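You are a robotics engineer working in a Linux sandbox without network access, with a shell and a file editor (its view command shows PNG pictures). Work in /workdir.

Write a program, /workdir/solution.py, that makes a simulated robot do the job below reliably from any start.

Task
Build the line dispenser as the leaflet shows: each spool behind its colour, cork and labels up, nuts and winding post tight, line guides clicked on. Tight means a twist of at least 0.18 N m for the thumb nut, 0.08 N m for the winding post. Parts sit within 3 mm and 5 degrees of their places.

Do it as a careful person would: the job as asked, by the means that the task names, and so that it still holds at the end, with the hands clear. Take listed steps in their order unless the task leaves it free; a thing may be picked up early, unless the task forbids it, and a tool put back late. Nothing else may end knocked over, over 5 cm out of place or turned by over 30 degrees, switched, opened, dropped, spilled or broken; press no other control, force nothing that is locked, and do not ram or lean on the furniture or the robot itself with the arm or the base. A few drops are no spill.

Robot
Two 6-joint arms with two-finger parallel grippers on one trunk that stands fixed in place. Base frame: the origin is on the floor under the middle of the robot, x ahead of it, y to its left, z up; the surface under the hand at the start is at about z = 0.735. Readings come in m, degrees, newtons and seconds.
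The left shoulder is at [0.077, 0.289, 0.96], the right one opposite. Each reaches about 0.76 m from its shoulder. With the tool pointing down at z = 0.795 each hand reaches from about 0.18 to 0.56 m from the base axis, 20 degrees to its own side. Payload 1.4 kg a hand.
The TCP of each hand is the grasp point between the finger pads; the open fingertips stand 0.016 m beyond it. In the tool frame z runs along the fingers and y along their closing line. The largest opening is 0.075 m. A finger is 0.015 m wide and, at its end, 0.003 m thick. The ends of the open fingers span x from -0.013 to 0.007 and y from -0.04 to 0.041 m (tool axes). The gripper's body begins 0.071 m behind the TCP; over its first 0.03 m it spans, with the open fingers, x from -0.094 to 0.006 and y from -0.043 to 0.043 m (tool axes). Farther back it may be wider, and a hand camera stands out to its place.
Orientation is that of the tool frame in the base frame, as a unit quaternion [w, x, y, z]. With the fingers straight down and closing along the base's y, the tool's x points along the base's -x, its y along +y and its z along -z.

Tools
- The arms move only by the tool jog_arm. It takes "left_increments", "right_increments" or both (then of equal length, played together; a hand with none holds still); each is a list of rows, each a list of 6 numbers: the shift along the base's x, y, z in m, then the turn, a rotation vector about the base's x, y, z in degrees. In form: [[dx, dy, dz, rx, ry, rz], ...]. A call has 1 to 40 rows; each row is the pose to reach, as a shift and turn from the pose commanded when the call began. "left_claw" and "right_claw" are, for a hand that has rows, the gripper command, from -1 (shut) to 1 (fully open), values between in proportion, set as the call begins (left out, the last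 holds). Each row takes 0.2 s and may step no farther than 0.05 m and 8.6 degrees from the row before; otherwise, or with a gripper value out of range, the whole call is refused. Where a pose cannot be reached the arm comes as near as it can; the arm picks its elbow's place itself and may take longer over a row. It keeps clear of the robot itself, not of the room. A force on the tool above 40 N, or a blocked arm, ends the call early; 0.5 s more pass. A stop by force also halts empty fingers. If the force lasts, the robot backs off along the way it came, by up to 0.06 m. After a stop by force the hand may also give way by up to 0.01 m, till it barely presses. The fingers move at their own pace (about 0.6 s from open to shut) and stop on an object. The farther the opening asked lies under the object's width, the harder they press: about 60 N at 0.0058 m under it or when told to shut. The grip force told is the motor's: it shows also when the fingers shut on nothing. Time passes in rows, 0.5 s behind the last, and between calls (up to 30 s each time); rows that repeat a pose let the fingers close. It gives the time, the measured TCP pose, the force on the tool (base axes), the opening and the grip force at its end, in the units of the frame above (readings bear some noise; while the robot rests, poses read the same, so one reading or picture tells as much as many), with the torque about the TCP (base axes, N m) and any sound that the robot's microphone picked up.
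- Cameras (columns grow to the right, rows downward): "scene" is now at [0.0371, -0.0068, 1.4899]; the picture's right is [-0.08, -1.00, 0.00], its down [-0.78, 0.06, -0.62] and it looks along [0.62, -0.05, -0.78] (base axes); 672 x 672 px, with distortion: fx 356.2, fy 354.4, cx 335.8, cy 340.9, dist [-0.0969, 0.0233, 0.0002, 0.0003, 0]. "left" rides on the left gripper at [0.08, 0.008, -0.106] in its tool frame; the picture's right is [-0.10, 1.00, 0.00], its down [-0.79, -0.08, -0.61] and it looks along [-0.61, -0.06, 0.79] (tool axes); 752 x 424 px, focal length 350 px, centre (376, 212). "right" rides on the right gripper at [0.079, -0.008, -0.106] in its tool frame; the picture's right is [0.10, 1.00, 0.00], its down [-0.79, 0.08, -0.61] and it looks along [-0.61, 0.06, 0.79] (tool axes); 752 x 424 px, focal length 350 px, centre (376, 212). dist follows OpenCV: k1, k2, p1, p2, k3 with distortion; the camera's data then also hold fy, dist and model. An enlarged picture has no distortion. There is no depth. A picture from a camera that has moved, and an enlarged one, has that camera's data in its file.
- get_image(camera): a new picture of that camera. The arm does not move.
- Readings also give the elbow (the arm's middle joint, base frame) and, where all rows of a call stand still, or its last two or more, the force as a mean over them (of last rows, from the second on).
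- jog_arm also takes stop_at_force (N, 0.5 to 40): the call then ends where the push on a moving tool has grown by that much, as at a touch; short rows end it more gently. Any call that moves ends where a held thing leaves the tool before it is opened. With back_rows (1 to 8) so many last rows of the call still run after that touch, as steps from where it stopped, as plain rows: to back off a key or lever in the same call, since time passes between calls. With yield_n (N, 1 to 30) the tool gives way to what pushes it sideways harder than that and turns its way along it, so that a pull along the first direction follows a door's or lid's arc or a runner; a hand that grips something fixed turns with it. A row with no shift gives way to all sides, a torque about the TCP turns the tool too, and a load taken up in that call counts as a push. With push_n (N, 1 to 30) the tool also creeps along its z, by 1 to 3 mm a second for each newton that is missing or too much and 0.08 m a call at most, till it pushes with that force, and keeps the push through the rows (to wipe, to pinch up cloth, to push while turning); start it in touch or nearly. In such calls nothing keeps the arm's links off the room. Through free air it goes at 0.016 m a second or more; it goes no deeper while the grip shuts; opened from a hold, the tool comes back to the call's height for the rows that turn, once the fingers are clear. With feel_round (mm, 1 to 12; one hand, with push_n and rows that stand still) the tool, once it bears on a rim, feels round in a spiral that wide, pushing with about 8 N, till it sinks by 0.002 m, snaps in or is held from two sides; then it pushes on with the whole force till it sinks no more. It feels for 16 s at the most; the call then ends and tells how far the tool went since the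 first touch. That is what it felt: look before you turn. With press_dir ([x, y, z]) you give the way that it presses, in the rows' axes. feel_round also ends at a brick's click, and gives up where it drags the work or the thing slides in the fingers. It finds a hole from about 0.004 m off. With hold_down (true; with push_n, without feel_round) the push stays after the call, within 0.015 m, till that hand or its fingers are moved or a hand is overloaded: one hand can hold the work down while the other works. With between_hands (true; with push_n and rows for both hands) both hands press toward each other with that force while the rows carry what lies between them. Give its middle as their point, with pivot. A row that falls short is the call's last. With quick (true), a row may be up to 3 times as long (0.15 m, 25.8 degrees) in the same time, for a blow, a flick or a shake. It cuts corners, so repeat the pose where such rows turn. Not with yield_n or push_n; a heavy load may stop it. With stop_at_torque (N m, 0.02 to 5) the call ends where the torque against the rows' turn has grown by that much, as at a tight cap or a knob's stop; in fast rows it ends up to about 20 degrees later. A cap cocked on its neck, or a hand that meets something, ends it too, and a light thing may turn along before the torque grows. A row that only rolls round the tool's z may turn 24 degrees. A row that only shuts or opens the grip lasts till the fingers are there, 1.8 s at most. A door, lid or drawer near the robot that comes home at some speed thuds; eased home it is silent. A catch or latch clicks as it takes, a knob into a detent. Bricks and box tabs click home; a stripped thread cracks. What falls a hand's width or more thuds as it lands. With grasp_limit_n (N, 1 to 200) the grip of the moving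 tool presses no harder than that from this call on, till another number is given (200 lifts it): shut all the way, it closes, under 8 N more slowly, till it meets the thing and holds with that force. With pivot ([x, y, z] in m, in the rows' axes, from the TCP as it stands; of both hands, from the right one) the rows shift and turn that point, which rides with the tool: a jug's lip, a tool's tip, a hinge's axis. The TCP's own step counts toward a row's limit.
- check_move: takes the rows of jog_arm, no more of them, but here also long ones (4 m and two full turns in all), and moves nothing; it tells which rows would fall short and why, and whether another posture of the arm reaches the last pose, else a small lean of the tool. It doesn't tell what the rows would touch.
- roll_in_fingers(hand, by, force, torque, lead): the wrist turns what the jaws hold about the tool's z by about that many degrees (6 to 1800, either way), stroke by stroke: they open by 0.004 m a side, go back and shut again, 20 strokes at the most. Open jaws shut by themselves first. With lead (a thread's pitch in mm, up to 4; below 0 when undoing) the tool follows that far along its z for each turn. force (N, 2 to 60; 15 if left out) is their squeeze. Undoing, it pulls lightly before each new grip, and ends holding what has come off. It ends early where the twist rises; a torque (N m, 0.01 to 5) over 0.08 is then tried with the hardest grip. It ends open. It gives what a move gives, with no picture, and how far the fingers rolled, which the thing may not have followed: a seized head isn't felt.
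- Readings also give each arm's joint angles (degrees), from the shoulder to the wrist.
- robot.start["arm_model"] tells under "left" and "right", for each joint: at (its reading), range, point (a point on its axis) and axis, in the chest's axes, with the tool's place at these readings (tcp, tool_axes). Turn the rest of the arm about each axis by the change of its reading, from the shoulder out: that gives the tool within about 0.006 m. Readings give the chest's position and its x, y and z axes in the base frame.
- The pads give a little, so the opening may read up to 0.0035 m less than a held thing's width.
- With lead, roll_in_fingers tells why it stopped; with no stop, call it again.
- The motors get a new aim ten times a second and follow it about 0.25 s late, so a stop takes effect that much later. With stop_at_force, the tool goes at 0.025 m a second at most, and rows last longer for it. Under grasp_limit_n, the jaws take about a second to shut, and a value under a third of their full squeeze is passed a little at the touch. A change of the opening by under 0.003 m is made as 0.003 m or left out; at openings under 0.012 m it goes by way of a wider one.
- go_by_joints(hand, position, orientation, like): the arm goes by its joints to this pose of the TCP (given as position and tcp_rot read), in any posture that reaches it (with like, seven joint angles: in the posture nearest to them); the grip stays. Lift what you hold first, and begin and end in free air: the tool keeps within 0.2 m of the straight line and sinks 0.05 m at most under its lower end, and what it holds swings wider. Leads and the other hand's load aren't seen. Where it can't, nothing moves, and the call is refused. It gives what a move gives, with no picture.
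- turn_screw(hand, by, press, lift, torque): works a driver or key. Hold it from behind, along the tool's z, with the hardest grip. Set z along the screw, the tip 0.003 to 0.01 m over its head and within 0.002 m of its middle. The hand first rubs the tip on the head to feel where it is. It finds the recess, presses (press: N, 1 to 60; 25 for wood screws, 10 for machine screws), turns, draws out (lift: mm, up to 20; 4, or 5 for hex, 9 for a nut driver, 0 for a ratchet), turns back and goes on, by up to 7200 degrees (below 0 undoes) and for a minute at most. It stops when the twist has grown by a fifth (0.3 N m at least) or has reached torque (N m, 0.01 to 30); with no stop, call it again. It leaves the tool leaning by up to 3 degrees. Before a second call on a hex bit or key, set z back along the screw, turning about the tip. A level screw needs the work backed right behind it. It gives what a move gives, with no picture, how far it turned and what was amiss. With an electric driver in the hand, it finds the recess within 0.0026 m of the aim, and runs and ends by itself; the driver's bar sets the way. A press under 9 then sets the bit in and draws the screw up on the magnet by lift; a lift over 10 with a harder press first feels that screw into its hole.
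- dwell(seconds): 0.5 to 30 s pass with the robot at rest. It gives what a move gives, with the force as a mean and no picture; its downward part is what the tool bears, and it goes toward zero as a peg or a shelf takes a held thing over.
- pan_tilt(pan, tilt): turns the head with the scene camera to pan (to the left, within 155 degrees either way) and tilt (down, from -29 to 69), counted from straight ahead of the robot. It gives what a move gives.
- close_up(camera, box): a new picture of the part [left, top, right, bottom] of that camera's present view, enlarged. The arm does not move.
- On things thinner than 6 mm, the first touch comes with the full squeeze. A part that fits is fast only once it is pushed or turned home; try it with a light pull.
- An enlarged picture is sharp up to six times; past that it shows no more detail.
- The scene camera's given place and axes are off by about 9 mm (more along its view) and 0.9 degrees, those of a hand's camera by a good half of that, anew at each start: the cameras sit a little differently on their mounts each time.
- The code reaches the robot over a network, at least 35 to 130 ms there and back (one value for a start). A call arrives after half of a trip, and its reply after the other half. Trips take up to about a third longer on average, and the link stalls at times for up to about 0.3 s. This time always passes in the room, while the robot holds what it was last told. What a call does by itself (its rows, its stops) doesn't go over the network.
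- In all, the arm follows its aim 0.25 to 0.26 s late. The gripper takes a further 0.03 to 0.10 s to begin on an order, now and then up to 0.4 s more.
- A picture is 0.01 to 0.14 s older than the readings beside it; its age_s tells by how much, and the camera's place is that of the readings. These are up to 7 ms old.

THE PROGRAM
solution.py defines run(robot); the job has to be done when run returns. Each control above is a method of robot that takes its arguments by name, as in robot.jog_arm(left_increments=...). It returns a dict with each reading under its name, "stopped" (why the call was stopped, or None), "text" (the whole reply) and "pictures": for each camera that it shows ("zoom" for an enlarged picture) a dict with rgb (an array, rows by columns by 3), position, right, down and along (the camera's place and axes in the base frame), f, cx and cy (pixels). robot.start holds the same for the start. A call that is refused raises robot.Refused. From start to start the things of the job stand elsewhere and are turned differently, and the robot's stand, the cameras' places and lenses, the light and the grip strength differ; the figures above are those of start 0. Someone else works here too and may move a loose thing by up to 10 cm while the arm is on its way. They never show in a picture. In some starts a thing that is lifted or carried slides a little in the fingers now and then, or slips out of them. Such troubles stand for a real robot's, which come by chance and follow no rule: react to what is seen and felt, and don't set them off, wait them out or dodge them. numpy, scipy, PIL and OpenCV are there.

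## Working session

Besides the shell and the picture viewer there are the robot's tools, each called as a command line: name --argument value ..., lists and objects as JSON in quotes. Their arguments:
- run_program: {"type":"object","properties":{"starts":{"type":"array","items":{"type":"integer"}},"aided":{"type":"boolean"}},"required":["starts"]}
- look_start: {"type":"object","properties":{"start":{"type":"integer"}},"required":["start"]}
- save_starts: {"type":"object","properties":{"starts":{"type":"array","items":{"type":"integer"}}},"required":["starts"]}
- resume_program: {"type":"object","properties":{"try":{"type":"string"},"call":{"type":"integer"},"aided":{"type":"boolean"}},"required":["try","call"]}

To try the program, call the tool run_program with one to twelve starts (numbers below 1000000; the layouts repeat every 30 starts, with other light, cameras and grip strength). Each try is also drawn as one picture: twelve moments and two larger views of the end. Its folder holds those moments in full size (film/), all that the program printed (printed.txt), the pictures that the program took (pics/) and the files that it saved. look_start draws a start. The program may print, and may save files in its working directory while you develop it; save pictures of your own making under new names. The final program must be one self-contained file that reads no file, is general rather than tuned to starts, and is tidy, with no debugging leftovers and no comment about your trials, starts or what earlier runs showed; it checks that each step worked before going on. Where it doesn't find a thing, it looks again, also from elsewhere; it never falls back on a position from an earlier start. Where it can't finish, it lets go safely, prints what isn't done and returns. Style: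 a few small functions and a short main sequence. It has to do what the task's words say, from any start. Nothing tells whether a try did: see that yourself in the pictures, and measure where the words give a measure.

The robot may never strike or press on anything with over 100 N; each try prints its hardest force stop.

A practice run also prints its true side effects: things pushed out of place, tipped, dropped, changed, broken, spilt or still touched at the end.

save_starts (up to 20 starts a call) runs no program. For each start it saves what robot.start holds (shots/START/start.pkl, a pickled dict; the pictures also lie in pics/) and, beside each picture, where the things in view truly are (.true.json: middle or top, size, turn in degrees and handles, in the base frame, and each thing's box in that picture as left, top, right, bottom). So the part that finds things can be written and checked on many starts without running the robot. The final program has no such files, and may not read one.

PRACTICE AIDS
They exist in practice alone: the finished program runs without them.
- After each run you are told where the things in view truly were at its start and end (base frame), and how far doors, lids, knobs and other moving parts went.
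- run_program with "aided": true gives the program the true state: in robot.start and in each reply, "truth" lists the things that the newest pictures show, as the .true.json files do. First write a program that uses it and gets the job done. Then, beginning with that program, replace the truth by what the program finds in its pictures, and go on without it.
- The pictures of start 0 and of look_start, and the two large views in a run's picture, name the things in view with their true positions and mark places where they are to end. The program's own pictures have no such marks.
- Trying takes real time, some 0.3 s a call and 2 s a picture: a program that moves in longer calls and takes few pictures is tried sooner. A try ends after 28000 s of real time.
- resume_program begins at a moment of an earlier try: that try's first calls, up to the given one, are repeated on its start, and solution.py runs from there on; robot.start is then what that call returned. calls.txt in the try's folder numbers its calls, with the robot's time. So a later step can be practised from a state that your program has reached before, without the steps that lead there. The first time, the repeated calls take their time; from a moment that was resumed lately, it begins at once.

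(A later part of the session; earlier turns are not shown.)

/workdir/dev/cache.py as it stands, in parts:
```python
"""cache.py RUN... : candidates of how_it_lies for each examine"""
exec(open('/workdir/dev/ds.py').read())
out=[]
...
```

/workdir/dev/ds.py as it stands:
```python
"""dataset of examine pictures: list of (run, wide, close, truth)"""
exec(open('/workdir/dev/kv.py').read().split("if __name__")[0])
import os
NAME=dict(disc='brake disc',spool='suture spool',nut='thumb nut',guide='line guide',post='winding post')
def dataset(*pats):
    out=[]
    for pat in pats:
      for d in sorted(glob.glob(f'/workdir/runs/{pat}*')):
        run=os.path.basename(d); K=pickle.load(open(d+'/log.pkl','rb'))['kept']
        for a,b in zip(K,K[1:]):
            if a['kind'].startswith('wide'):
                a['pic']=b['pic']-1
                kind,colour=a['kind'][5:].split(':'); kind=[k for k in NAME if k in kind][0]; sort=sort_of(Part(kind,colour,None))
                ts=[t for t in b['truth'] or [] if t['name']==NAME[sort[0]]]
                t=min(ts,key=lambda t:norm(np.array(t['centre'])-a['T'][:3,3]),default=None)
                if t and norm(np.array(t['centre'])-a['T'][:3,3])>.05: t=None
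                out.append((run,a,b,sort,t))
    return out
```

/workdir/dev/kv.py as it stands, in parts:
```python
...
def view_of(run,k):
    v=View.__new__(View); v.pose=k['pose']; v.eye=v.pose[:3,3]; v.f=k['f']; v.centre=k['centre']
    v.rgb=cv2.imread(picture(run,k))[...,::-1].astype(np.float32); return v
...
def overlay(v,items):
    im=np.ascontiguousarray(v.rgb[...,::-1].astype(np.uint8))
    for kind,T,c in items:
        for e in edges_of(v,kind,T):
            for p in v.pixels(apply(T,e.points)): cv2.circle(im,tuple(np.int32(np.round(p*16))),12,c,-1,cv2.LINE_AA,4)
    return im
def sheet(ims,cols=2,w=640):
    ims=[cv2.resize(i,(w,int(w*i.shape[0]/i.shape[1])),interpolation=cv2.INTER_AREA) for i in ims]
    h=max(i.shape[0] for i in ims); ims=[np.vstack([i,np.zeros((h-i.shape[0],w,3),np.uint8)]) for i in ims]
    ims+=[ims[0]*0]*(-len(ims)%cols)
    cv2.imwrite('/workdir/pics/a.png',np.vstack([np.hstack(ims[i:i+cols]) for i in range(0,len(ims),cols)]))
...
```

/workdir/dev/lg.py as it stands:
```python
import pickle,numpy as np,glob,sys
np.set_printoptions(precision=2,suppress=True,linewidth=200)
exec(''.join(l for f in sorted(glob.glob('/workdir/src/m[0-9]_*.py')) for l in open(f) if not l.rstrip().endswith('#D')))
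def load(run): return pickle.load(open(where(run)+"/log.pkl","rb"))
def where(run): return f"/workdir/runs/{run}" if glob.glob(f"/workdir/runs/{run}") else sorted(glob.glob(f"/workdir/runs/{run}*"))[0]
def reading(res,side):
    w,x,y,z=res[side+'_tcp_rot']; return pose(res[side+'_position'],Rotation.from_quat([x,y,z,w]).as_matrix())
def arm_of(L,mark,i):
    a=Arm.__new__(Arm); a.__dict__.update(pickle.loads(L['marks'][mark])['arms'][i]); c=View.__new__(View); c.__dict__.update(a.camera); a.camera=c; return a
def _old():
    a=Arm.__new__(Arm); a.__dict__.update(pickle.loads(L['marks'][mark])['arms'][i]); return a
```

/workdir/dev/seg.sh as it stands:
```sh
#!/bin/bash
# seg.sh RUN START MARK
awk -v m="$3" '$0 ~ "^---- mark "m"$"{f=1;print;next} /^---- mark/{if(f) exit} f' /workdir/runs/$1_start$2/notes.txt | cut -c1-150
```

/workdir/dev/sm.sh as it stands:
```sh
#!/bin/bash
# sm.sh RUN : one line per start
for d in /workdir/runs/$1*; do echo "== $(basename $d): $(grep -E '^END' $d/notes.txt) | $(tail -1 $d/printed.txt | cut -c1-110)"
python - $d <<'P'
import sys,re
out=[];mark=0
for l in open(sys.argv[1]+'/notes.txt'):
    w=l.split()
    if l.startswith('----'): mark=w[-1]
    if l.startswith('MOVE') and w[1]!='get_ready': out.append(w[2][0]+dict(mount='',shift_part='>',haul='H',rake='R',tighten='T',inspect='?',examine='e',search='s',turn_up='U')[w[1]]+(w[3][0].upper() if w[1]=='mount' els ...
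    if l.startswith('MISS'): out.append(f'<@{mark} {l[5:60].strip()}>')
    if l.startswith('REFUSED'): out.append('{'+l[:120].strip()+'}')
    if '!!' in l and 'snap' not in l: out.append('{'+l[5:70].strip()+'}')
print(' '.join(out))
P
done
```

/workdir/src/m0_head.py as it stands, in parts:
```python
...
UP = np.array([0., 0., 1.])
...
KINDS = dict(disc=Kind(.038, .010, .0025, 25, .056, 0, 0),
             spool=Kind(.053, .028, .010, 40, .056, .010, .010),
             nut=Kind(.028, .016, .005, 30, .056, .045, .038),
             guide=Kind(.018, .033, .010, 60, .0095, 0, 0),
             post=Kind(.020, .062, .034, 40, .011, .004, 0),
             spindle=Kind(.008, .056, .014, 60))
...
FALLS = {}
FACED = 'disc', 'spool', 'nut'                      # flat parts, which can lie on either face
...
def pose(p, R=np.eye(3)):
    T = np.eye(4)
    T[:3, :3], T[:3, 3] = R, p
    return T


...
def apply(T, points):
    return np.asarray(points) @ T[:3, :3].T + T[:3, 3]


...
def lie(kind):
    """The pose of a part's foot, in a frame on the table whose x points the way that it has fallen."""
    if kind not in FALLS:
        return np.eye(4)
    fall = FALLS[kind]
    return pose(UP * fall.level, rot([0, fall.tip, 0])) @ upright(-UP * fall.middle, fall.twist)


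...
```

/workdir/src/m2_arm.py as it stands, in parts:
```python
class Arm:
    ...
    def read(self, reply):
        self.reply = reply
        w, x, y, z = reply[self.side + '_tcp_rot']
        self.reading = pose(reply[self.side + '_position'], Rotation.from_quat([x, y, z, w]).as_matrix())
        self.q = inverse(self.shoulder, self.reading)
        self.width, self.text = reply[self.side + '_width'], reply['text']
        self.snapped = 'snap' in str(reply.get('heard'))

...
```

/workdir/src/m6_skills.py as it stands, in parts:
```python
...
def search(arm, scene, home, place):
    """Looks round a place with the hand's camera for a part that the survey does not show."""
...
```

```bash
cd /workdir; ls runs | grep ^039; sh dev/sm.sh 039 2>&1 | sed -E 's/(<@[0-9]+ there is no way to get at it> ){3,}/<noway...> /' | cut -c1-1500; cat /tmp/cache.log; pgrep -f cache.py
```

```text
039_start300
039_start302
039_start303
039_start304
039_start305
039_start306
039_start309
039_start310
039_start311
039_start313
039_start315
039_start316
== 039_start300: END t=2052.0 call=1056 pics=241 | The line dispenser is built.
r>d lHs rHs lHs rHs lD rD lD l>s lS l>s lS lS rN lTn rN lTn r>n rN rTn rG {883 stopped in row 1 (right hand): the force on the tool passed i} <@858 stopped in row 1 (right hand): the force on the tool pa> l?g rG {919 stopped in row 1 (right hand): it sank and bears again, or is} rG {955 stopped in row 1 (right hand): it sank and bears again, or is} rP rTp
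== 039_start302: END t=1718.8 call=895 pics=266 | Stopped: there is no way to get at it. Not done: brown nut, blue guide, yellow guide, brown guide, post
l>d lHs lHs lHs {125 stopped in row 2 (left hand): the force on the tool passed it} <@104 stopped in row 2 (left hand): the force on the tool pas> lD lD lRd l>d lD lS l>s lS {324 stopped in row 6 (left hand): the held thing left the tool; t} <@312 it has slipped out of the fingers> l?s les lS {367 stopped in row 11 (left hand): the held thing left the tool;} <@354 it has slipped out of the fingers> l?s les lUs les lS lS rN lTn r>n rN lTn r>n {808 stopped in row 7 (right hand): the held thing left the tool;} <@794 it has slipped out of the fingers> ren lsn ren l>n <@836 the nut tipped by 100 degrees is not where it was> rsn ren <noway...> <@893 there is no way to get at it>
== 039_start303: END t=2150.2 call=1050 pics=246 | The line dispenser is built.
lHs lD l>d lD l>d lD lS {230 stopped in row 1 (left hand): it sank and bears again, or is} l>s lS lS r>n lN <@351 the picture does not agree with the readings> l?n ren rHs rHs rN lTn rN lTn rN rTn rG rG rG rP rTp
== 039_start304:  | 
rHs lHs l>d <@82 the disc is not where it was> led l>d rD r>d lD r>d rD rS lS lS rN rTn rN
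== 039_start305: END t=3048.2 call=1426 pics=376 | The line dispenser is built.
r>d lHs r>d rHs rD l>d lD lRd l>d rD l>s lS lRs <@351 the picture does not agree with the readings> les lRs <@373 the picture does not agree with the readings> les lRs <@393 the picture does not agree with the readings> les lRs {425 stopped in row 7 (left hand): the arm was blocked (hand on so} <@413 stopped in row 7 (left hand): the arm was blocked (hand> les les lRs l>s lS l>s rS <@551 the hand does not come to rest in its place> r?s <@598 the picture does not agree with the readings> les rS rN {682 stopped in row 1 (right hand): it sank and bears again, or is} lTn r>n rN lHn lTn r>n rN rTn rG rG {1205 stopped in row 1 (right hand): it sank and bears again, or i} rG <@1213 the guide does not go onto its pin> r?g reg rG rP rTp
== 039_start306:  | 
lHs rHs lD l>d lD lRd lRd l>d lD lS lS lS rN lTn rN lTn
== 039_start309: END t=3711.6 call=1626 pics=534 | The line dispenser is built.
lHs lHs lD <@80 the disc is not where it was> l?d led l>d lD r>d lD l>d {240 stopped in row 9 (left hand): the held thing left the tool; t} <@225 it has slipped out of the fingers> led l>d lD lS lS <@331 the spool is not on its pin> l?s les lRs les lRs les lS lS rN lTn rN lTn rN rTn rG rG rG rP {1037 stopped in row 8 (right hand): the held thing left the tool;} <@1021 it has slipped out of the fingers> r?p rep rep rep rep rRp lep lsp <@1113 no post is to be seen> rep rep rep rep rRp lep rsp <@1189 no post is to be seen> rep rep rep rep r>p {1260 stopped in row 6 (right hand): the force on the tool passed} <@1241 stopped in row 6 (right hand): the force on the tool pa> lep lsp <@1272 no post is to be seen> rep rep rep rep r>p <@1312 the post tipped by 90 degrees is not where it was> lsp <@1329 no post is to be seen>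 rep rep rep rep rRp lep lsp <@1406 no post is to be seen> rep rep rep rep l>p lep lep lep lUp lep lP rTp
== 039_start310: END t=1968.8 call=1014 pics=229 | The line dispenser is built.
r>d lHs {83 stopped in row 1 (left hand): the arm was blocked; the command} <@59 stopped in row 1 (left hand): the arm was blocked; the> rHs rD l>d lD l>d lD lS {264 stopped in row 1 (left hand): it sank and bears again, or is} lRs l>s lS lS rN lTn rN rTn r>n rN rTn rG {851 stopped in row 1 (right hand): it sank and bears again, or is} rG {881 stopped in row 1 (right hand): it sank and bears again, or is} rG rP rTp
== 039_start311: END t=3209.1 call=1535 pics=399 | The line dispenser is built.
r>d l>d lHs r>d lHs rD lD <@187 the disc is not where it was> r?d led led lD l>s lRd l>d lD lS l>s lS lS rN lTn rN rTn rN rTn rG rG <@941 the guide does not go onto its pin> r?g reg reg rG rG <@1078 the guide does not go onto its pin> r?g reg rG <@1178 the guide does not go onto its pin> r?g reg rG <@1278 the guide does not go onto its pin> r?g reg rG rP {1461 stopped in row 1 (right hand): it sank and bears again, or i} rTp
== 039_start313:  | 
l>s rHs {75 stopped in row 2 (right hand): the force on the tool passed it} <@56 stopped in row 2 (right hand): the force on the tool pa> lHs r>d lHs rD l>d lD r>d rD l>s rS l>s lS lS rN rTn rN
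== 039_start315:  | 
l>d lHs lD l>d lD r>d rD lS lRs l>s lS lS r>n lN lTn rN lTn
== 039_start316: END t=3633.7 call=1592 pics=482 | Stopped: no post is to be seen. Not done: post
l>d l>s lHs lHs lHs lD lD l>s l>d lD lS l>s lS lS r>n lN lTn r>n lN lTn r>n lN lTn r>g lG {939 stopped in row 1 (left hand): it sank and bears again, or is} r>g lG r>g lG {1063 heard: pop} r>p lP <@1108 the post does not go onto its pin> l?p rep lsp <@1198 no post is to be seen> rep rsp <@1229 no post is to be seen> lsp rUp <@1259 the picture does not agree with the readings> rep lsp <@1288 no post is to be seen> rep rsp <@1310 no post is to be seen> rep lsp <@1329 no post is to be seen> lsp <@1347 no post is to be seen> rep lsp <@1378 no post is to be seen> rep rsp <@1409 no post is to be seen> rep lsp rRp <@1440 the picture does not agree with the readings> rep lsp <@1456 no post is to be seen> rep rsp <@1478 no post is to be seen> rep lsp rUp {1532 right hand out of reach, approached as far as the arm can: r} <@1518 a pose is out of reach> lsp <@1536 no post is to be seen> rep lsp <@1567 no post is to be seen>
```

```bash
cd /workdir; for s in 304 306 313 315; do ls runs/039_start$s | tr '\n' ' '; tail -3 runs/039_start$s/printed.txt 2>/dev/null| cut -c1-200; tail -2 runs/039_start$s/notes.txt | cut -c1-120; stat -c %y runs/039_start$s/notes.txt; done; free -m; df -h /workdir | tail -1; dmesg 2>/dev/null | tail -3; du -sh runs; python -c "
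import pickle; print(len(pickle.load(open('dev/c038.pkl','rb'))))"; stat -c %y dev/c038.pkl
```

```text
notes.txt pics printed.txt solution.py sits [-0.01 -0.21  7.16] T-est [ 0.31  0.08 -0.16] tilt 0 yaw -62.0
---- mark 528
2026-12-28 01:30:08.990615250 +0000
notes.txt pics printed.txt solution.py sits [-0.2  -0.21  0.33] T-est [ 0.29  0.26 -0.33] tilt 0 yaw 46.0
---- mark 629
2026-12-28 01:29:44.930616331 +0000
notes.txt pics printed.txt solution.py sits [-0.14 -0.82  7.41] T-est [ 0.66  1.27 -0.41] tilt 0 yaw -75.0
---- mark 608
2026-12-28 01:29:53.894615928 +0000
notes.txt pics printed.txt solution.py stroke 1 0 w 0.0271 rolled 184.41 stops 0 [-3.37  5.75 -1.74]
stroke 2 0 w 0.0269 rolled 184.37 stops 0 [-2.87  5.95 -2.14]
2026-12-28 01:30:15.726614948 +0000
               total        used        free      shared  buff/cache   available
Mem:            3984         365        3368          13         506        3619
Swap:              0           0           0
/dev/vda        252G   11G   71G  13% /
8.7G	runs
321
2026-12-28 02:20:15.094480249 +0000
```

```bash
cd /workdir; dev/seg.sh 039 316 1108 | grep -vE "creep|^base|score" | tail -24; grep -E "EXAMINED|LIES" runs/039_start316/notes.txt | cut -c1-100 | head -12; grep -E "EXAMINED|LIES" runs/039_start302/notes.txt | cut -c1-100 | tail -6
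```

```text
  off [-1.41  3.16 -7.81] [0.88 0.46 0.07]
  off [-0.   -0.66 -5.83] [0.67 0.32 0.25]
shut 0.0119 [ 0.57 -0.46  6.4 ]
held [13.17 -0.38 44.05] w 0.0119 T [0.445, 0.171, 0.811] tilt 1
  off [-3.22  0.51 -6.94] [ 0.54  0.75 -0.2 ]
  off [-1.66  1.21 -3.78] [0.31 0.4  0.12]
  off [-1.65  0.92 -1.84] [0.06 0.34 0.33]
  off [-0.09 -1.07 -0.49] [ 0.02  0.03 -0.08]
lined T-est [2.48 2.19 0.49] tilt 3 yaw 63.0
  press 3 h 11.61 xy [-0.6  0.9]
  felt h 11.81 [-1.2 -0.8 -4.7] 21 False
held [12.59  0.13 44.23] w 0.0119 T [0.433, 0.169, 0.795] tilt 1
  off [-0.34 -0.31 -1.06] [0.18 0.09 0.02]
lined T-est [1.93 1.75 1.06] tilt 4 yaw 63.0
  press 3 h 11.24 xy [-0.1  0. ]
  felt h 11.07 [-0.68  0.29 -4.89] 20 False
held [12.62  0.48 44.38] w 0.0119 T [0.429, 0.172, 0.791] tilt 0
  off [-0.67  0.46 -0.03] [-0.06  0.15 -0.05]
lined T-est [1.95 0.92 0.04] tilt 4 yaw 63.0
  press 3 h 11.45 xy [-0.3  0.4]
  felt h 11.19 [-0.79  0.49 -5.8 ] 21 False
held [12.83  0.28 44.69] w 0.0119 T [0.426, 0.173, 0.79] tilt 1
down [ 345.94 -137.18  740.25] T [0.342, -0.139, 0.767] tilt 4
MISS the post does not go onto its pin
LIES post tipped by 20 degrees 0.31 25.11
EXAMINED None T [0.344, -0.14, 0.766] tilt 0
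LIES post tipped by 80 degrees 0.28 98.36
EXAMINED None T [0.344, -0.14, 0.766] tilt 0
LIES post tipped by 80 degrees 0.32 40.9
EXAMINED None T [0.344, -0.14, 0.766] tilt 0
LIES post tipped by 110 degrees 0.39 -143.37
EXAMINED None T [0.344, -0.14, 0.766] tilt 0
LIES post tipped by 40 degrees 0.36 -18.72
EXAMINED None T [0.344, -0.14, 0.766] tilt 0
LIES post tipped by 80 degrees 0.32 -50.93
EXAMINED None T [0.344, -0.14, 0.766] tilt 0
LIES nut tipped by 150 degrees 0.41 18.02
EXAMINED None T [0.607, -0.07, 0.747] tilt 0
LIES nut tipped by 40 degrees 0.62 -170.38
EXAMINED nut tipped by 40 degrees T [0.342, 0.034, 0.793] tilt 0
LIES nut tipped by 150 degrees 0.44 18.63
EXAMINED None T [0.607, -0.07, 0.747] tilt 0
```

```bash
cd /workdir; dev/seg.sh 039 316 1108 | head -14; grep "^cal" runs/039_start316/notes.txt; grep -E "MOVE (examine|search)" runs/039_start316/notes.txt | head -8; python dev/kv.py 039_start316 1190-1235 cols=3 w=500
```

```text
---- mark 1108
SCENE -0.55 [396. 282.] -48.0 1 of 1 offset [ 7.24 -0.87  0.  ] t=2237.9 call=1111 pics=248
MOVE mount left post  [ 341. -135.] -57 tilt 15 post  [120.4 -36. ] 29
post score 0.54 118 moved [ 4.18 -2.53  3.27] [-1.04  0.07 -0.08]
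post score 0.55 100 moved [ 0.59 -0.61  0.14] [-1.57 -0.38 -0.11]
  off [-1.41  3.16 -7.81] [0.88 0.46 0.07]
post score 0.56 120 moved [-1.01  1.31  1.92] [-1.56  0.1  -0.19]
  off [-0.   -0.66 -5.83] [0.67 0.32 0.25]
  creep [-0.   -0.66 37.17]
  creep [ 0.32 -2.3   4.98]
  creep [ -2.21   2.85 -10.63]
  creep [-0.19  0.61  3.18]
shut 0.0119 [ 0.57 -0.46  6.4 ]
base 57 [391.89 283.37] -48.97 lean [-0.14 -2.47] sag 2.78
cal left [-5.64  0.1  -0.19  0.01  0.18 -0.33] [0.24 0.3  0.34 0.17 0.22 0.19]
cal right [-0.75  3.42 -8.16 -0.09 -0.04  0.01] [0.18 0.17 0.19 0.19 0.36 0.08]
MOVE examine right post  [ 344. -138.] 0
MOVE search left post  [120.4 -36. ] 0 to [330. 300.]
MOVE examine right post  [ 344. -138.] 0
MOVE search right post  [120.4 -36. ] 0 to [ 330. -300.]
MOVE search left post  [120.4 -36. ] 0 to [330.   0.]
MOVE examine right post  [ 344. -138.] 0
MOVE search left post  [120.4 -36. ] 0 to [580. 300.]
MOVE examine right post  [ 344. -138.] 0Traceback (most recent call last):
  File "/workdir/dev/kv.py", line 41, in <module>
    v=view_of(run,k); im=overlay(v,[(k['kind'],k['guess'],(0,0,255)),(k['kind'],k['T'],(0,255,0))])
                         ~~~~~~~^^^^^^^^^^^^^^^^^^^^^^^^^^^^^^^^^^^^^^^^^^^^^^^^^^^^^^^^^^^^^^^^^^^
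  File "/workdir/dev/kv.py", line 25, in overlay
    for e in edges_of(v,kind,T):
             ~~~~~~~~^^^^^^^^^^
  File "<string>", line 550, in edges_of
  File "<string>", line 461, in round_outline
KeyError: 'wide post:'
```

View /workdir/pics/a.png

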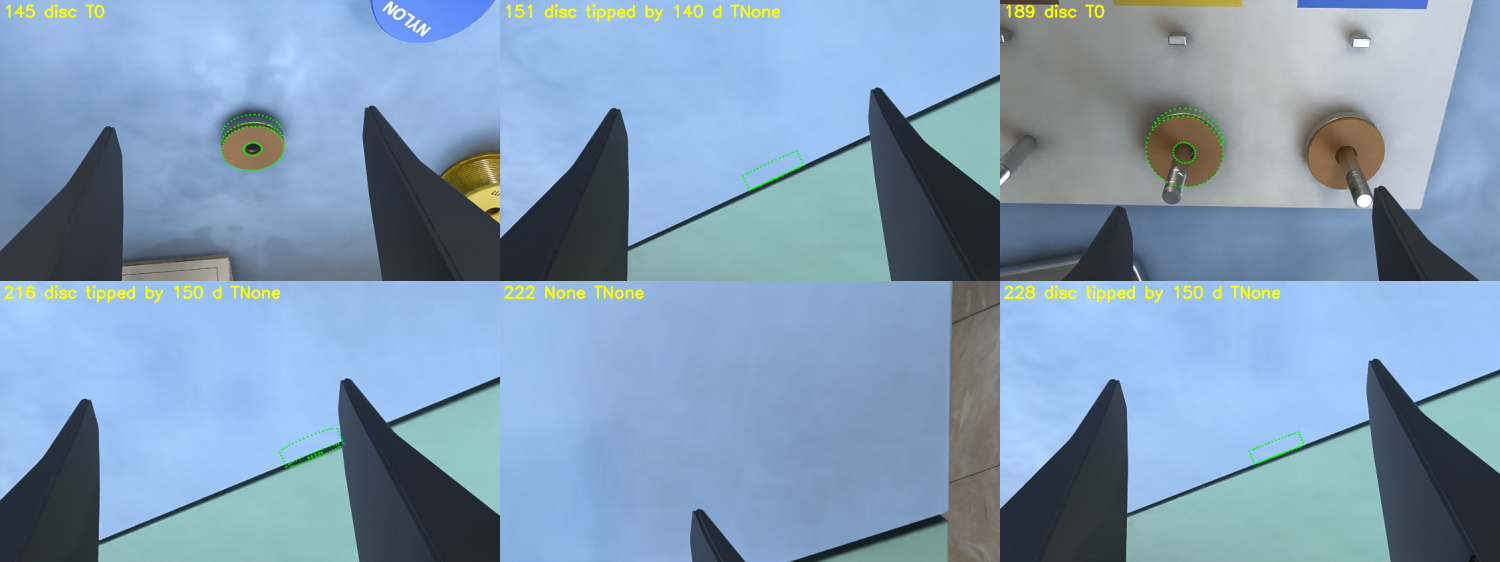

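```bash
cd /workdir; cat > dev/ex3.py <<'E'
"""ex3.py RUN:lo:n ... : wide and close examine pictures with the expected upright outline"""
exec(open('/workdir/dev/ds.py').read())
ims=[]
for s in sys.argv[1:]:
  r,lo,n=s.split(':'); k=0
  for run,a,b,sort,t in dataset(r):
    if run==r and a['call']>=int(lo) and k<int(n):
        k+=1
        for x in (a,b):
            v=view_of(run,x); im=overlay(v,[(sort[0],pose(a['T'][:3,3]),(0,0,255))]); cv2.putText(im,f"{a['call']} T{t and t['tilt']}",(5,25),0,.8,(0,255,255),2); ims.append(im)
sheet(ims,4,400)
E
python dev/ex3.py 039_start316:1190:2 039_start302:800:4
```

```text
(no output)
```

View /workdir/pics/a.png

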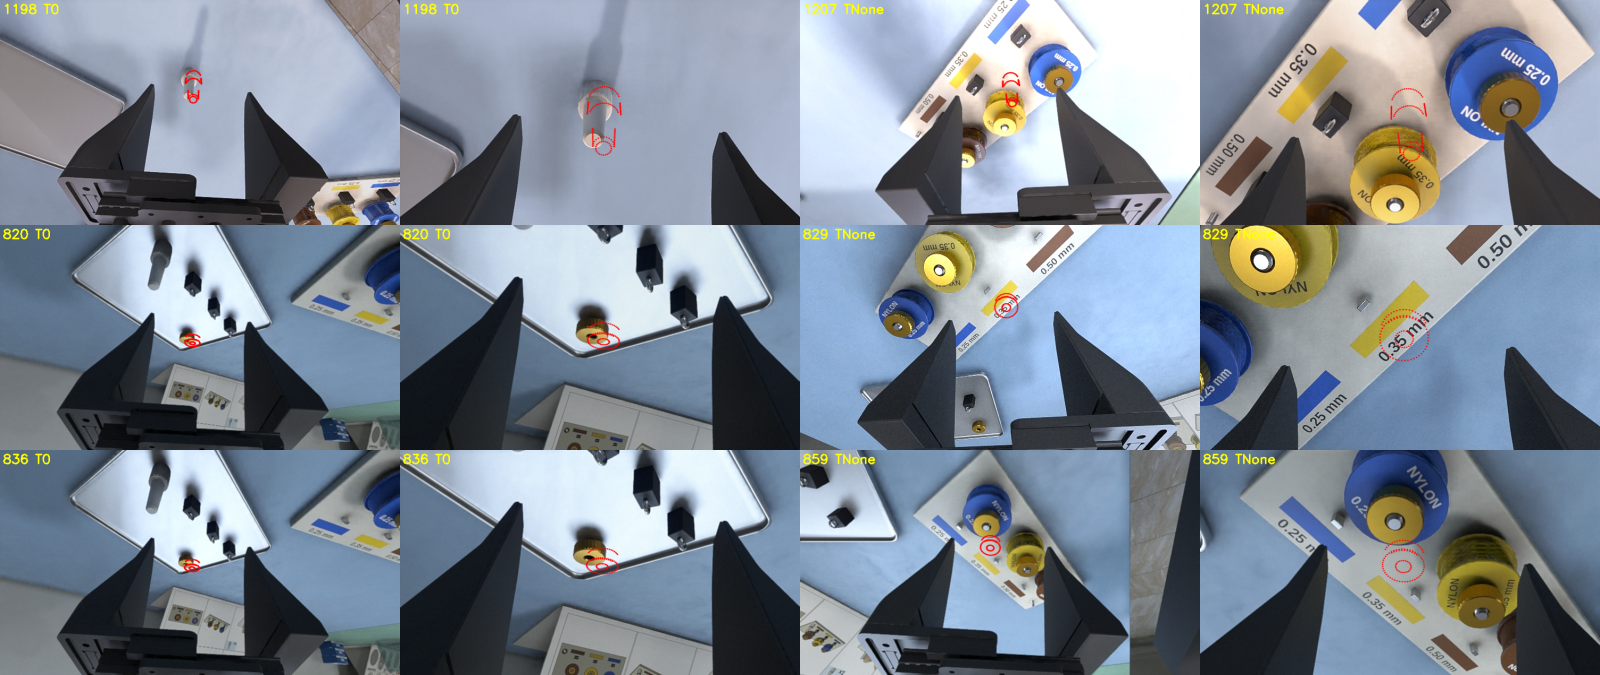

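```bash
cd /workdir; export OMP_NUM_THREADS=1; (python dev/ex2.py 039_start316 1198 > /tmp/a.txt & python dev/ex2.py 039_start302 820 829 > /tmp/b.txt; wait); cat /tmp/a.txt /tmp/b.txt; (cd dev; nohup python cache.py c039a.pkl 039_start300 039_start302 039_start303 039_start305 039_start316 039_start311 > /tmp/c1.log 2>&1 &  nohup python cache.py c039b.pkl 039_start309 > /tmp/c2.log 2>&1 &)
```

```text
1198 ('post', '') ([0.344, -0.14, 0.766], 0) [ 0.34 -0.14  0.73] 741.5 349.8
   9.3 1 post tipped by 20 degrees 0.87 0.44 [-0.3   0.03  0.03] 24 [ 336. -149.  730.] False
   9.1 0 post tipped by 30 degrees 0.8 0.43 [-0.24 -0.   -0.01] 34 [ 334. -149.  730.] False
   8.7 12 post tipped by 30 degrees 0.81 0.42 [-0.24 -0.   -0.01] 30 [ 335. -149.  733.] False
   8.6 5 post tipped by 50 degrees 0.8 0.38 [-0.23 -0.01 -0.01] 52 [ 337. -148.  730.] False
   9.7 8 post 0.53 0.61 [-0.35  0.03  0.04] 0 [ 343. -145.  735.] False
820 ('nut', '') ([0.607, -0.07, 0.747], 0) [ 0.61 -0.07  0.73] 741.5 349.8
   11.5 3 nut tipped by 20 degrees 0.96 0.63 [-0.66  0.28  0.68] 14 [604. -80. 736.] False
   11.2 7 nut tipped by 20 degrees 0.93 0.61 [-1.16  0.29  0.63] 21 [598. -84. 735.] False
   11.2 16 nut tipped by 30 degrees 0.93 0.62 [-1.11  0.28  0.63] 23 [600. -82. 732.] False
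   10.5 0 nut tipped by 150 degrees 0.95 0.48 [-0.18  0.26  0.67] 154 [604. -81. 732.] False
   13.0 6 nut 0.74 0.75 [-0.    0.25  0.65] 1 [608. -80. 734.] True
829 ('nut', '') None [0.4  0.13 0.75] 741.5 349.8
   8.4 0 nut tipped by 100 degrees 0.95 0.72 [-0.01  0.25  0.74] 103 [383. 144. 754.] False
   7.5 2 nut tipped by 70 degrees 0.95 0.68 [-0.09  0.25  0.72] 74 [383. 144. 754.] False
   7.5 3 nut tipped by 70 degrees 0.95 0.68 [-0.09  0.25  0.72] 74 [383. 144. 754.] False
   7.3 1 nut tipped by 110 degrees 0.75 0.59 [0.21 0.18 0.23] 106 [384. 144. 748.] True
   -0.5 51 nut 0.72 0.16 [-0.06  0.23  0.65] 4 [391. 145. 747.] False
```

```bash
cd /workdir/dev; cat > tune.py <<'E'
exec(open('/workdir/dev/lg.py').read())
D=[e for f in sorted(glob.glob('/workdir/dev/c03*.pkl')) for e in pickle.load(open(f,'rb'))]
def decide(sort,found,up=1,lee=4,thr=.45,tab=2,ev=0,w=4):
    best=None
    for f in found:
        pen=1-f['like']; 
        if f['kind'] not in FALLS and sort[0]!='disc': pen/=lee
        s=f['ev']*(1-pen)*(1-norm(f['T'][:2,2])/w)*(up if f['kind'] not in FALLS else 1)
        if sort[0] in FACED and f['top']!=(f['faced']>0): s*=.95-abs(f['faced'])/2
        if f['ev']>0 and (best is None or s>best[0]): best=s,f,f['score']-pen
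    if best is None: return None,None,0
    s,f,sc=best
    foot=f['T']@lie(f['kind']); tip=FALLS[f['kind']].tip if f['kind'] in FALLS else 0
    if abs(foot[2,2])>.975: tip=180*(foot[2,2]<0)
    return (tip if sc>thr and f['table']<tab and f['ev']>ev else None),f,sc
def judge(show=False,**o):
    c=Counter()
    for run,call,sort,t,place,found in D:
        tip,f,sc=decide(sort,found,**o)
        near=t and norm(np.array(t['centre'][:2])-place[:2,3])<.028
        at=f and t and norm((apply(f['T']@lie(f['kind']),UP*KINDS[sort[0]].height/2)-t['centre'])[:2])<.02
        r='none' if tip is None and not near else 'MISSED' if tip is None else 'FALSE' if not at else 'ok' if abs(tip-t['tilt'])<=20 and (tip==0)==(t['tilt']<12) else 'WRONG'
        c[r]+=1
        if show and r in show: print(r,run[2:],call,sort[0],t and (t['tilt'],t['centre'][2]),f and (f['kind'][-18:],round(f['ev'],1),round(f['score'],2),round(sc,2),round(f['table'],2)))
    return dict(c)
if __name__=='__main__':
    print(len(D)); print(judge(lee=1)); 
    for up in (1,1.1,1.2,1.35): print(up,judge(up=up))
    judge(('MISSED','FALSE','WRONG'),up=1.1)
E
python tune.py
```

```text
324
{'ok': 217, 'WRONG': 5, 'none': 80, 'FALSE': 22}
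1 {'ok': 217, 'WRONG': 5, 'none': 80, 'FALSE': 22}
1.1 {'ok': 217, 'WRONG': 5, 'none': 80, 'FALSE': 22}
1.2 {'ok': 218, 'WRONG': 4, 'none': 80, 'FALSE': 22}
1.35 {'ok': 217, 'none': 80, 'FALSE': 22, 'WRONG': 5}
WRONG 8_start1 541 nut (0, 0.747) ('pped by 20 degrees', np.float64(14.1), np.float64(0.77), np.float64(0.76), np.float64(0.0))
FALSE 8_start12 151 disc None ('ped by 140 degrees', np.float64(3.3), np.float64(0.56), np.float64(0.49), np.float64(1.0))
FALSE 8_start12 216 disc None ('ped by 150 degrees', np.float64(5.8), np.float64(0.57), np.float64(0.5), np.float64(0.75))
FALSE 8_start12 228 disc None ('ped by 150 degrees', np.float64(3.1), np.float64(0.56), np.float64(0.49), np.float64(1.0))
WRONG 8_start12 1120 nut (0, 0.747) ('ped by 160 degrees', np.float64(11.3), np.float64(0.57), np.float64(0.5), np.float64(0.02))
FALSE 8_start12 2023 nut None ('pped by 60 degrees', np.float64(8.3), np.float64(0.72), np.float64(0.64), np.float64(0.0))
FALSE 8_start17 967 nut None ('ped by 180 degrees', np.float64(19.6), np.float64(0.82), np.float64(0.82), np.float64(0.0))
WRONG 8_start19 745 nut (40, 0.75) ('ped by 150 degrees', np.float64(10.6), np.float64(0.56), np.float64(0.55), np.float64(0.0))
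WRONG 8_start19 1131 nut (0, 0.743) ('ped by 160 degrees', np.float64(14.6), np.float64(0.64), np.float64(0.63), np.float64(0.0))
WRONG 8_start19 1137 nut (0, 0.743) ('ped by 160 degrees', np.float64(16.0), np.float64(0.68), np.float64(0.67), np.float64(0.0))
FALSE 8_start19 1169 nut (0, 0.743) ('nut', np.float64(17.7), np.float64(0.85), np.float64(0.81), np.float64(0.0))
FALSE 8_start23 568 disc None ('ped by 180 degrees', np.float64(21.6), np.float64(0.84), np.float64(0.79), np.float64(0.28))
FALSE 8_start23 588 disc None ('ped by 180 degrees', np.float64(22.9), np.float64(0.87), np.float64(0.82), np.float64(0.12))
FALSE 8_start23 610 disc None ('ped by 180 degrees', np.float64(23.7), np.float64(0.89), np.float64(0.84), np.float64(0.0))
FALSE 8_start23 650 disc None ('ped by 180 degrees', np.float64(23.7), np.float64(0.87), np.float64(0.82), np.float64(0.16))
FALSE 8_start23 762 disc None ('ped by 110 degrees', np.float64(4.6), np.float64(0.6), np.float64(0.57), np.float64(0.0))
FALSE 8_start23 790 disc None ('ped by 180 degrees', np.float64(21.5), np.float64(0.85), np.float64(0.8), np.float64(0.28))
FALSE 8_start23 796 disc None ('ped by 180 degrees', np.float64(22.9), np.float64(0.88), np.float64(0.83), np.float64(0.28))
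FALSE 8_start23 816 disc None ('ped by 180 degrees', np.float64(21.6), np.float64(0.85), np.float64(0.81), np.float64(0.28))
FALSE 8_start23 916 disc None ('ped by 110 degrees', np.float64(11.5), np.float64(0.84), np.float64(0.83), np.float64(0.0))
FALSE 8_start7 1101 nut None ('ped by 180 degrees', np.float64(18.0), np.float64(0.76), np.float64(0.75), np.float64(0.0))
FALSE 8_start7 1121 nut None ('ped by 180 degrees', np.float64(17.6), np.float64(0.74), np.float64(0.73), np.float64(0.0))
FALSE 8_start7 1141 nut None ('ped by 180 degrees', np.float64(17.9), np.float64(0.76), np.float64(0.75), np.float64(0.0))
FALSE 8_start7 1181 nut None ('ped by 180 degrees', np.float64(19.0), np.float64(0.78), np.float64(0.75), np.float64(0.0))
FALSE 8_start7 1201 nut None ('ped by 180 degrees', np.float64(17.7), np.float64(0.74), np.float64(0.71), np.float64(0.0))
FALSE 8_start7 1456 guide None ('pped by 70 degrees', np.float64(8.0), np.float64(0.54), np.float64(0.52), np.float64(0.33))
FALSE 8_start7 2020 post (97, 0.744) ('ped by 100 degrees', np.float64(11.7), np.float64(0.62), np.float64(0.61), np.float64(0.0))
```

```bash
cd /workdir; for a in "311 941" "311 1078" "305 1213" "300 858"; do echo "=== $a"; dev/seg.sh 039 $a | grep -E "MOVE|shut|held|lined|press|felt|!!|MISS" | cut -c1-120 | head -14; done; grep "^cal" runs/039_start311/notes.txt runs/039_start305/notes.txt runs/039_start300/notes.txt | cut -c1-120
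```

```text
=== 311 941
MOVE mount right guide  [ 471. -353.] 80 tilt 0 guide yellow [-12.  -24.1] 180
shut 0.0133 [ 1.28 -0.56  1.55]
held [-3.17 -0.21 27.78] w 0.0133 T [0.329, -0.028, 0.831] tilt 2
lined T-est [2.62 0.07 5.31] tilt 1 yaw 0.0
  press 3 h 3.18 xy [-2.3  -1.18]
  press 8 h 1.68 xy [-3.1  -0.78]
  press 12 h 1.08 xy [-3.9  -0.78]
  press 16 h 0.08 xy [-3.9  -0.68]
  press 20 h -0.71 xy [-4.5  -0.38]
  press 24 h -2.13 xy [-5.99 -2.26]
held [-3.19 -0.27 26.32] w 0.0133 T [0.322, -0.02, 0.793] tilt 2
lined T-est [2.91 0.39 4.02] tilt 1 yaw 0.0
  press 3 h 4.48 xy [-0.7   0.62]
  press 8 h 3.49 xy [-0.6   0.71]
=== 311 1078
MOVE mount right guide  [ 471.27 -413.47] 98 tilt 0 guide brown [ 68.  -24.1] 180
shut 0.0133 [1.48 1.23 0.29]
held [-3.16  0.45 29.17] w 0.0133 T [0.345, -0.094, 0.833] tilt 1
lined T-est [3.16 0.53 5.46] tilt 1 yaw -1.0
  press 3 h 2.42 xy [-2.79 -1.27]
  press 8 h 1.13 xy [-3.69 -1.17]
  press 12 h 0.54 xy [-3.79 -1.18]
  press 16 h -0.16 xy [-4.49 -0.88]
  press 20 h -1.56 xy [-5.39 -1.07]
  press 24 h -2.76 xy [-6.69 -2.47]
held [-3.14 -0.33 27.6 ] w 0.0133 T [0.331, -0.101, 0.795] tilt 1
lined T-est [ 2.94 -0.21  4.48] tilt 0 yaw -1.0
  press 3 h 3.61 xy [-2.    0.22]
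  press 8 h 2.42 xy [-2.5  0.6]
=== 305 1213
MOVE mount right guide  [ 548.5  -376.87] -140 tilt 15 guide brown [ 68.  -24.1] 0
shut 0.0132 [-0.2  -0.28  0.69]
held [ 3.2  -0.08 25.94] w 0.0132 T [0.36, -0.085, 0.835] tilt 1
lined T-est [0.16 0.24 2.03] tilt 1 yaw -89.0
  press 3 h 6.46 xy [-1.2 -0.1]
  felt h 6.15 [-1.81 -0.19 -8.4 ] 20 False
held [ 2.96 -0.29 24.05] w 0.0132 T [0.355, -0.093, 0.772] tilt 1
lined T-est [-0.26  0.71  0.04] tilt 1 yaw -89.0
  press 3 h 8.06 xy [-0.4 -0.2]
  felt h 7.83 [-1.11 -0.2  -6.7 ] 21 False
held [ 3.02 -0.49 24.17] w 0.0132 T [0.356, -0.091, 0.772] tilt 1
lined T-est [-0.21  1.04  0.22] tilt 1 yaw -89.0
  press 3 h 8.17 xy [-0.5 -0. ]
  felt h 7.96 [-0.91  0.11 -7.4 ] 20 False
=== 300 858
MOVE mount right guide  [ 526. -229.] 85 tilt 0 guide blue [-92.  -24.1] 180
shut 0.0132 [ 0.34 -0.48  0.79]
held [-2.71 -0.24 25.06] w 0.0132 T [0.297, 0.06, 0.821] tilt 2
lined T-est [-0.27 -0.29 -0.09] tilt 1 yaw 0.0
  press 3 h 6.89 xy [0.1 0.8]
  felt h -0.26 [  2.01  -0.6  -14.9 ] 22 False
  !! 881 heard: snap
  press 8 h -3.19 xy [-1.2  0.4]
  !! 883 stopped in row 1 (right hand): the force on the tool passed its limit at 40 N (the readings are from after the 
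MISS stopped in row 1 (right hand): the force on the tool passed its limit at 40 N (the readings are from after the stop
runs/039_start311/notes.txt:cal left [ 1.55  3.89 10.91 -0.12  0.16 -0.24] [0.13 0.14 0.17 0.08 0.24 0.3 ]
runs/039_start311/notes.txt:cal right [ 5.48 -2.91 -2.77  0.13 -0.07 -0.86] [0.43 0.11 0.34 0.25 0.18 0.28]
runs/039_start305/notes.txt:cal left [ 0.77  1.18  4.02 -0.03  0.54  0.05] [0.16 0.09 0.03 0.08 0.22 0.36]
runs/039_start305/notes.txt:cal right [ 4.68  0.46 -0.07 -0.03  0.31  0.26] [0.11 0.19 0.02 0.13 0.14 0.01]
runs/039_start300/notes.txt:cal left [-2.01  3.58  0.5  -0.1   0.28 -0.35] [0.12 0.2  0.11 0.32 0.35 0.29]
runs/039_start300/notes.txt:cal right [ 1.36  5.39 -8.09 -0.12 -0.19  0.22] [0.19 0.1  0.13 0.54 0.11 0.31]
```

```bash
cd /workdir; python - <<'E'
exec(open('/workdir/dev/lg.py').read())
L=load('039_start300')
for n,name,kw,res,p in L['log']:
    if 877<=n<=890 and 'right_position' in res: print(n,name,{k:(round(v,2) if isinstance(v,float) else v) for k,v in kw.items() if k not in('position','orientation','like')},np.array(res['right_position'])*1e3,res['right_width'],res['right_wrist_force'],res.get('heard'))
E
dev/seg.sh 039 300 889 | head -12; grep -A4 "883 stopped" runs/039_start300/notes.txt | cut -c1-200; python - <<'E'
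import glob,re,collections
c=collections.Counter()
for f in glob.glob('/workdir/runs/03[3689]*/notes.txt'):
    for seg in open(f).read().split('---- mark')[1:]:
        if re.search(r'MOVE mount \w+ guide',seg):
            for att in seg.split('lined')[1:]:
                s=''
                for l in att.split('\n'):
                    if 'press' in l: s+=' p'+l.split()[1]
                    if 'felt' in l: s+=' F'
                    if 'heard: snap' in l: s+=' (snap)'
                c[s]+=1
for k,v in c.most_common(): print(v,k)
E
```

```text
878 jog_arm {} [301.   54.9 783.2] 0.0132 [0.5, -0.7, 2.4] None
879 jog_arm {} [300.6  54.6 781.7] 0.0132 [0.6, 1.3, 5.8] None
880 jog_arm {'push_n': 18, 'feel_round': 4, 'press_dir': [0, 0, -1]} [302.5  53.2 774.5] 0.0132 [-2.3, 0.0, 8.5] None
881 jog_arm {} [301.3  53.6 771.6] 0.0132 [-2.2, -1.8, 19.9] snap
882 jog_arm {} [302.3  53.8 773.3] 0.0132 [-2.4, -3.6, 9.9] None
883 jog_arm {'right_claw': -0.41} [301.3  51.5 766.2] 0.0222 [-1.0, 0.2, 2.3] None
884 jog_arm {} [301.2  51.5 766.4] 0.0222 [-0.2, -0.2, 0.2] None
885 jog_arm {'right_claw': 0.13} [297.3  49.9 767.3] 0.0422 [-0.6, 0.7, 1.0] None
886 jog_arm {} [297.5  50.8 800.3] 0.0422 [-0.7, 0.3, -1.6] None
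887 jog_arm {} [295.6  45.3 840.1] 0.0422 [0.6, -1.1, -2.2] None
888 go_by_joints {'hand': 'right'} [295.1  44.8 839.8] 0.0422 [-0.7, -0.5, -0.1] None
889 jog_arm {'right_claw': 1.0} [ 171.1 -496.8  953.8] 0.075 [1.4, -1.4, 1.4] None
  !! 883 stopped in row 1 (right hand): the force on the tool passed its limit at 40 N (the readings are from after the stop); the commanded pose is now the measured one
MISS stopped in row 1 (right hand): the force on the tool passed its limit at 40 N (the readings are from after the stop); the commanded pose is now the measured one
---- mark 888
SCENE -0.56 [366.  -9.] -60.0 4 of 4 offset [-5.19  3.    0.  ] t=1686.6 call=891 pics=198
MOVE inspect left guide blue [-92.  -24.1] 0
18  p3 p8 p12 (snap) p16
15  p3 p8 p12 p16 p20 p24
14  p3 (snap) F
12  (snap) F
9  F
9  p3 F
6  p3 p8 (snap) p12
3  p3 F (snap) p8
2  p3 p8 p12 p16 (snap) p20
1  p3 p8 p12 p16 p20 (snap) p24
1  p3 p8 p12 p16 p20 p24 (snap)
1  p3 (snap) p8
```

```bash
cd /workdir; cat > dev/cl.py <<'E'
exec(open('/workdir/dev/lg.py').read())
L=load(sys.argv[1]); side=sys.argv[2]
for n,name,kw,res,p in L['log']:
    if int(sys.argv[3])<=n<=int(sys.argv[4]) and side+'_position' in res and name not in('get_image','close_up'): print(n,name[:3],{k:(round(v,2) if isinstance(v,float) else v) for k,v in kw.items() if k not in('position','orientation','like','press_dir')},np.array(res[side+'_position'])*1e3,res[side+'_width'],res[side+'_wrist_force'],res.get('heard'),str(res.get('stopped'))[:60])
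E
grep -B14 -A8 "heard: pop" runs/039_start316/notes.txt | grep -vE "^base|score" | cut -c1-140; python dev/cl.py 039_start316 left 1058 1075
```

```text
held [ 2.67 -0.25 27.05] w 0.0173 T [0.422, 0.208, 0.82] tilt 1
  off [1.62 0.7  0.63] [-0.1  -0.17  0.24]
  off [ 0.03 -0.57 -0.75] [ 0.19 -0.   -0.09]
lined T-est [-0.92 -2.97  2.74] tilt 2 yaw 0.0
  press 3 h 5.23 xy [-0.11  0.7 ]
  press 8 h 4.04 xy [0.2 1.3]
  press 12 h 3.65 xy [-0.   1.2]
  press 16 h 3.35 xy [-0.4  1.2]
  press 20 h 2.95 xy [-0.6  1.3]
  press 24 h 0.51 xy [-2.62  1.3 ]
  !! 1062 heard: snap
  !! 1063 heard: pop
held [ 2.65 -0.28 27.18] w 0.0173 T [0.416, 0.214, 0.771] tilt 2
  off [ 2.25  0.29 -0.45] [-0.16 -0.02  0.54]
  off [-1.53  0.03 -0.01] [0.05 0.41 0.15]
  off [ 0.92 -0.29  0.45] [-0.15  0.02 -0.28]
1058 jog {} [411.9 214.5 775.9] 0.0173 [0.4, -1.1, 15.6] None None
1059 jog {} [411.5 214.5 775.6] 0.0173 [-0.9, -0.8, 19.3] None None
1060 jog {} [411.3 214.6 775.2] 0.0173 [-0.6, -0.9, 23.2] None None
1061 jog {} [409.3 214.6 772.8] 0.0173 [-1.7, -0.3, 26.4] None None
1062 jog {} [411.8 214.2 770.7] 0.0173 [4.1, -1.0, -20.2] snap None
1063 go_ {'hand': 'left'} [412.  213.7 779. ] 0.0173 [0.6, 0.3, 0.5] pop None
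1065 jog {} [413.  213.5 787.6] 0.0173 [0.2, -0.5, 2.0] None None
1067 jog {} [409.3 213.3 787.9] 0.0173 [-0.7, -0.4, 1.1] None None
1069 jog {} [411.6 213.1 788.3] 0.0173 [0.0, -0.9, 1.3] None None
1071 jog {} [411.5 213.1 778.3] 0.0173 [0.5, -0.8, 1.2] None None
1072 jog {} [411.4 213.4 776.9] 0.0173 [0.6, 0.0, 3.0] None None
1073 jog {} [411.8 214.4 770.1] 0.0173 [0.8, -1.5, 7.9] None None
1074 jog {} [411.4 214.3 769.6] 0.0173 [0.4, 0.5, 14.4] None None
1075 jog {} [411.1 214.3 768.2] 0.0173 [0.9, -0.9, 18.3] snap None
```

```bash
cd /workdir; python - <<'E'
import glob,re,collections,numpy as np
np.set_printoptions(precision=1,suppress=True,linewidth=200)
S=collections.defaultdict(list)
for f in sorted(glob.glob('/workdir/runs/03[89]*/notes.txt')):
    for seg in open(f).read().split('---- mark')[1:]:
        m=re.search(r'MOVE mount (\w+) (\w+).*tilt (\d+)',seg); l=re.search(r'lined T-est \[(.*?)\] tilt (\d+)',seg)
        if m and l:
            v=[float(x) for x in l[1].split()]
            if abs(v[0])<15 and abs(v[1])<15: S[m[2]].append((f.split('/')[-2][9:]+m[1][0],np.hypot(*v[:2]),v[2],int(m[3]),int(l[2])))
for k,v in S.items():
    a=np.array([x[1:] for x in v]); print(k,len(a),'xy pct',np.percentile(a[:,0],[50,80,95,100]),'z',np.percentile(a[:,1],[5,25,50,75,95]),'tilt',np.percentile(a[:,3],[50,90,100]))
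print([(x[0],round(x[1],1),x[2]) for x in S['guide']]); print([(x[0],round(x[1],1),x[2],x[3]) for x in S['post']])
E
```

```text
disc 65 xy pct [1.1 1.7 2.1 2.9] z [-1.6 -0.9 -0.3  0.1  0.8] tilt [ 1.  1. 19.]
spool 64 xy pct [1.4 2.  2.8 6.8] z [-2.1 -1.1 -0.3  0.1  0.7] tilt [1. 2. 4.]
nut 56 xy pct [1.1 1.7 2.6 3.3] z [-2.6 -0.8 -0.2  0.3  0.6] tilt [1. 1. 8.]
guide 48 xy pct [1.3 2.3 3.1 3.7] z [-1.7 -0.1  0.7  1.6  5.2] tilt [1.  1.3 2. ]
post 13 xy pct [1.6 2.3 3.2 3.3] z [-2.8 -0.5  0.5  1.   2.6] tilt [1.  2.8 4. ]
[('1l', np.float64(0.7), 1.5), ('1l', np.float64(0.8), -0.96), ('1l', np.float64(2.6), -0.07), ('17r', np.float64(1.2), 0.24), ('17l', np.float64(2.0), 1.06), ('17l', np.float64(0.4), 0.89), ('19r', np.float64(1.0), -0.08), ('19r', np.float64(0.5), 0.25), ('19r', np.float64(1.6), 0.76), ('21r', np.float64(0.3), -0.05), ('21r', np.float64(0.9), -0.67), ('21r', np.float64(2.2), 0.54), ('24r', np.float64(1.0), 0.08), ('24r', np.float64(1.4), -0.28), ('24r', np.float64(0.9), -0.09), ('7r', np.float64(2.6), 1.56), ('7r', np.float64(1.4), 1.28), ('7r', np.float64(0.9), 3.6), ('8r', np.float64(1.3), 1.71), ('8r', np.float64(0.2), 0.41), ('8l', np.float64(3.7), 1.22), ('8l', np.float64(3.0), 1.59), ('300r', np.float64(0.4), -0.09), ('300r', np.float64(0.9), -2.33), ('300r', np.float64(0.5), -0.79), ('303r', np.float64(0.8), 0.52), ('303r', np.float64(1.1), -2.02), ('303r', np.float64(1.5), -1.75), ('305r', np.float64(1.5), 1.61), ('305r', np.float64(0.6), -1.73), ('305r', np.float64(0.3), 2.03), ('305r', np.float64(1.8), 0.68), ('309r', np.float64(1.5), 0.7), ('309r', np.float64(0.9), 1.57), ('309r', np.float64(0.1), 1.0), ('310r', np.float64(1.4), 0.47), ('310r', np.float64(0.3), -0.56), ('310r', np.float64(1.2), 0.72), ('311r', np.float64(1.9), 1.63), ('311r',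 np.float64(2.6), 5.31), ('311r', np.float64(1.9), 2.77), ('311r', np.float64(3.2), 5.46), ('311r', np.float64(3.1), 5.02), ('311r', np.float64(2.9), 5.94), ('311r', np.float64(1.2), 3.1), ('316l', np.float64(1.7), 2.64), ('316l', np.float64(2.3), 1.31), ('316l', np.float64(3.1), 2.74)]
[('1r', np.float64(2.0), 2.15, 0), ('17r', np.float64(3.1), 3.25, 0), ('19r', np.float64(1.5), -0.45, 15), ('21r', np.float64(0.6), 1.58, 0), ('24r', np.float64(1.7), 0.04, 0), ('8l', np.float64(0.2), -3.74, 15), ('300r', np.float64(2.6), 0.66, 0), ('303r', np.float64(1.6), -1.14, 0), ('305r', np.float64(0.6), 1.03, 15), ('309l', np.float64(1.6), 0.7, 15), ('310r', np.float64(0.5), -0.09, 0), ('311r', np.float64(1.5), -2.19, 0), ('316l', np.float64(3.3), 0.49, 15)]
```

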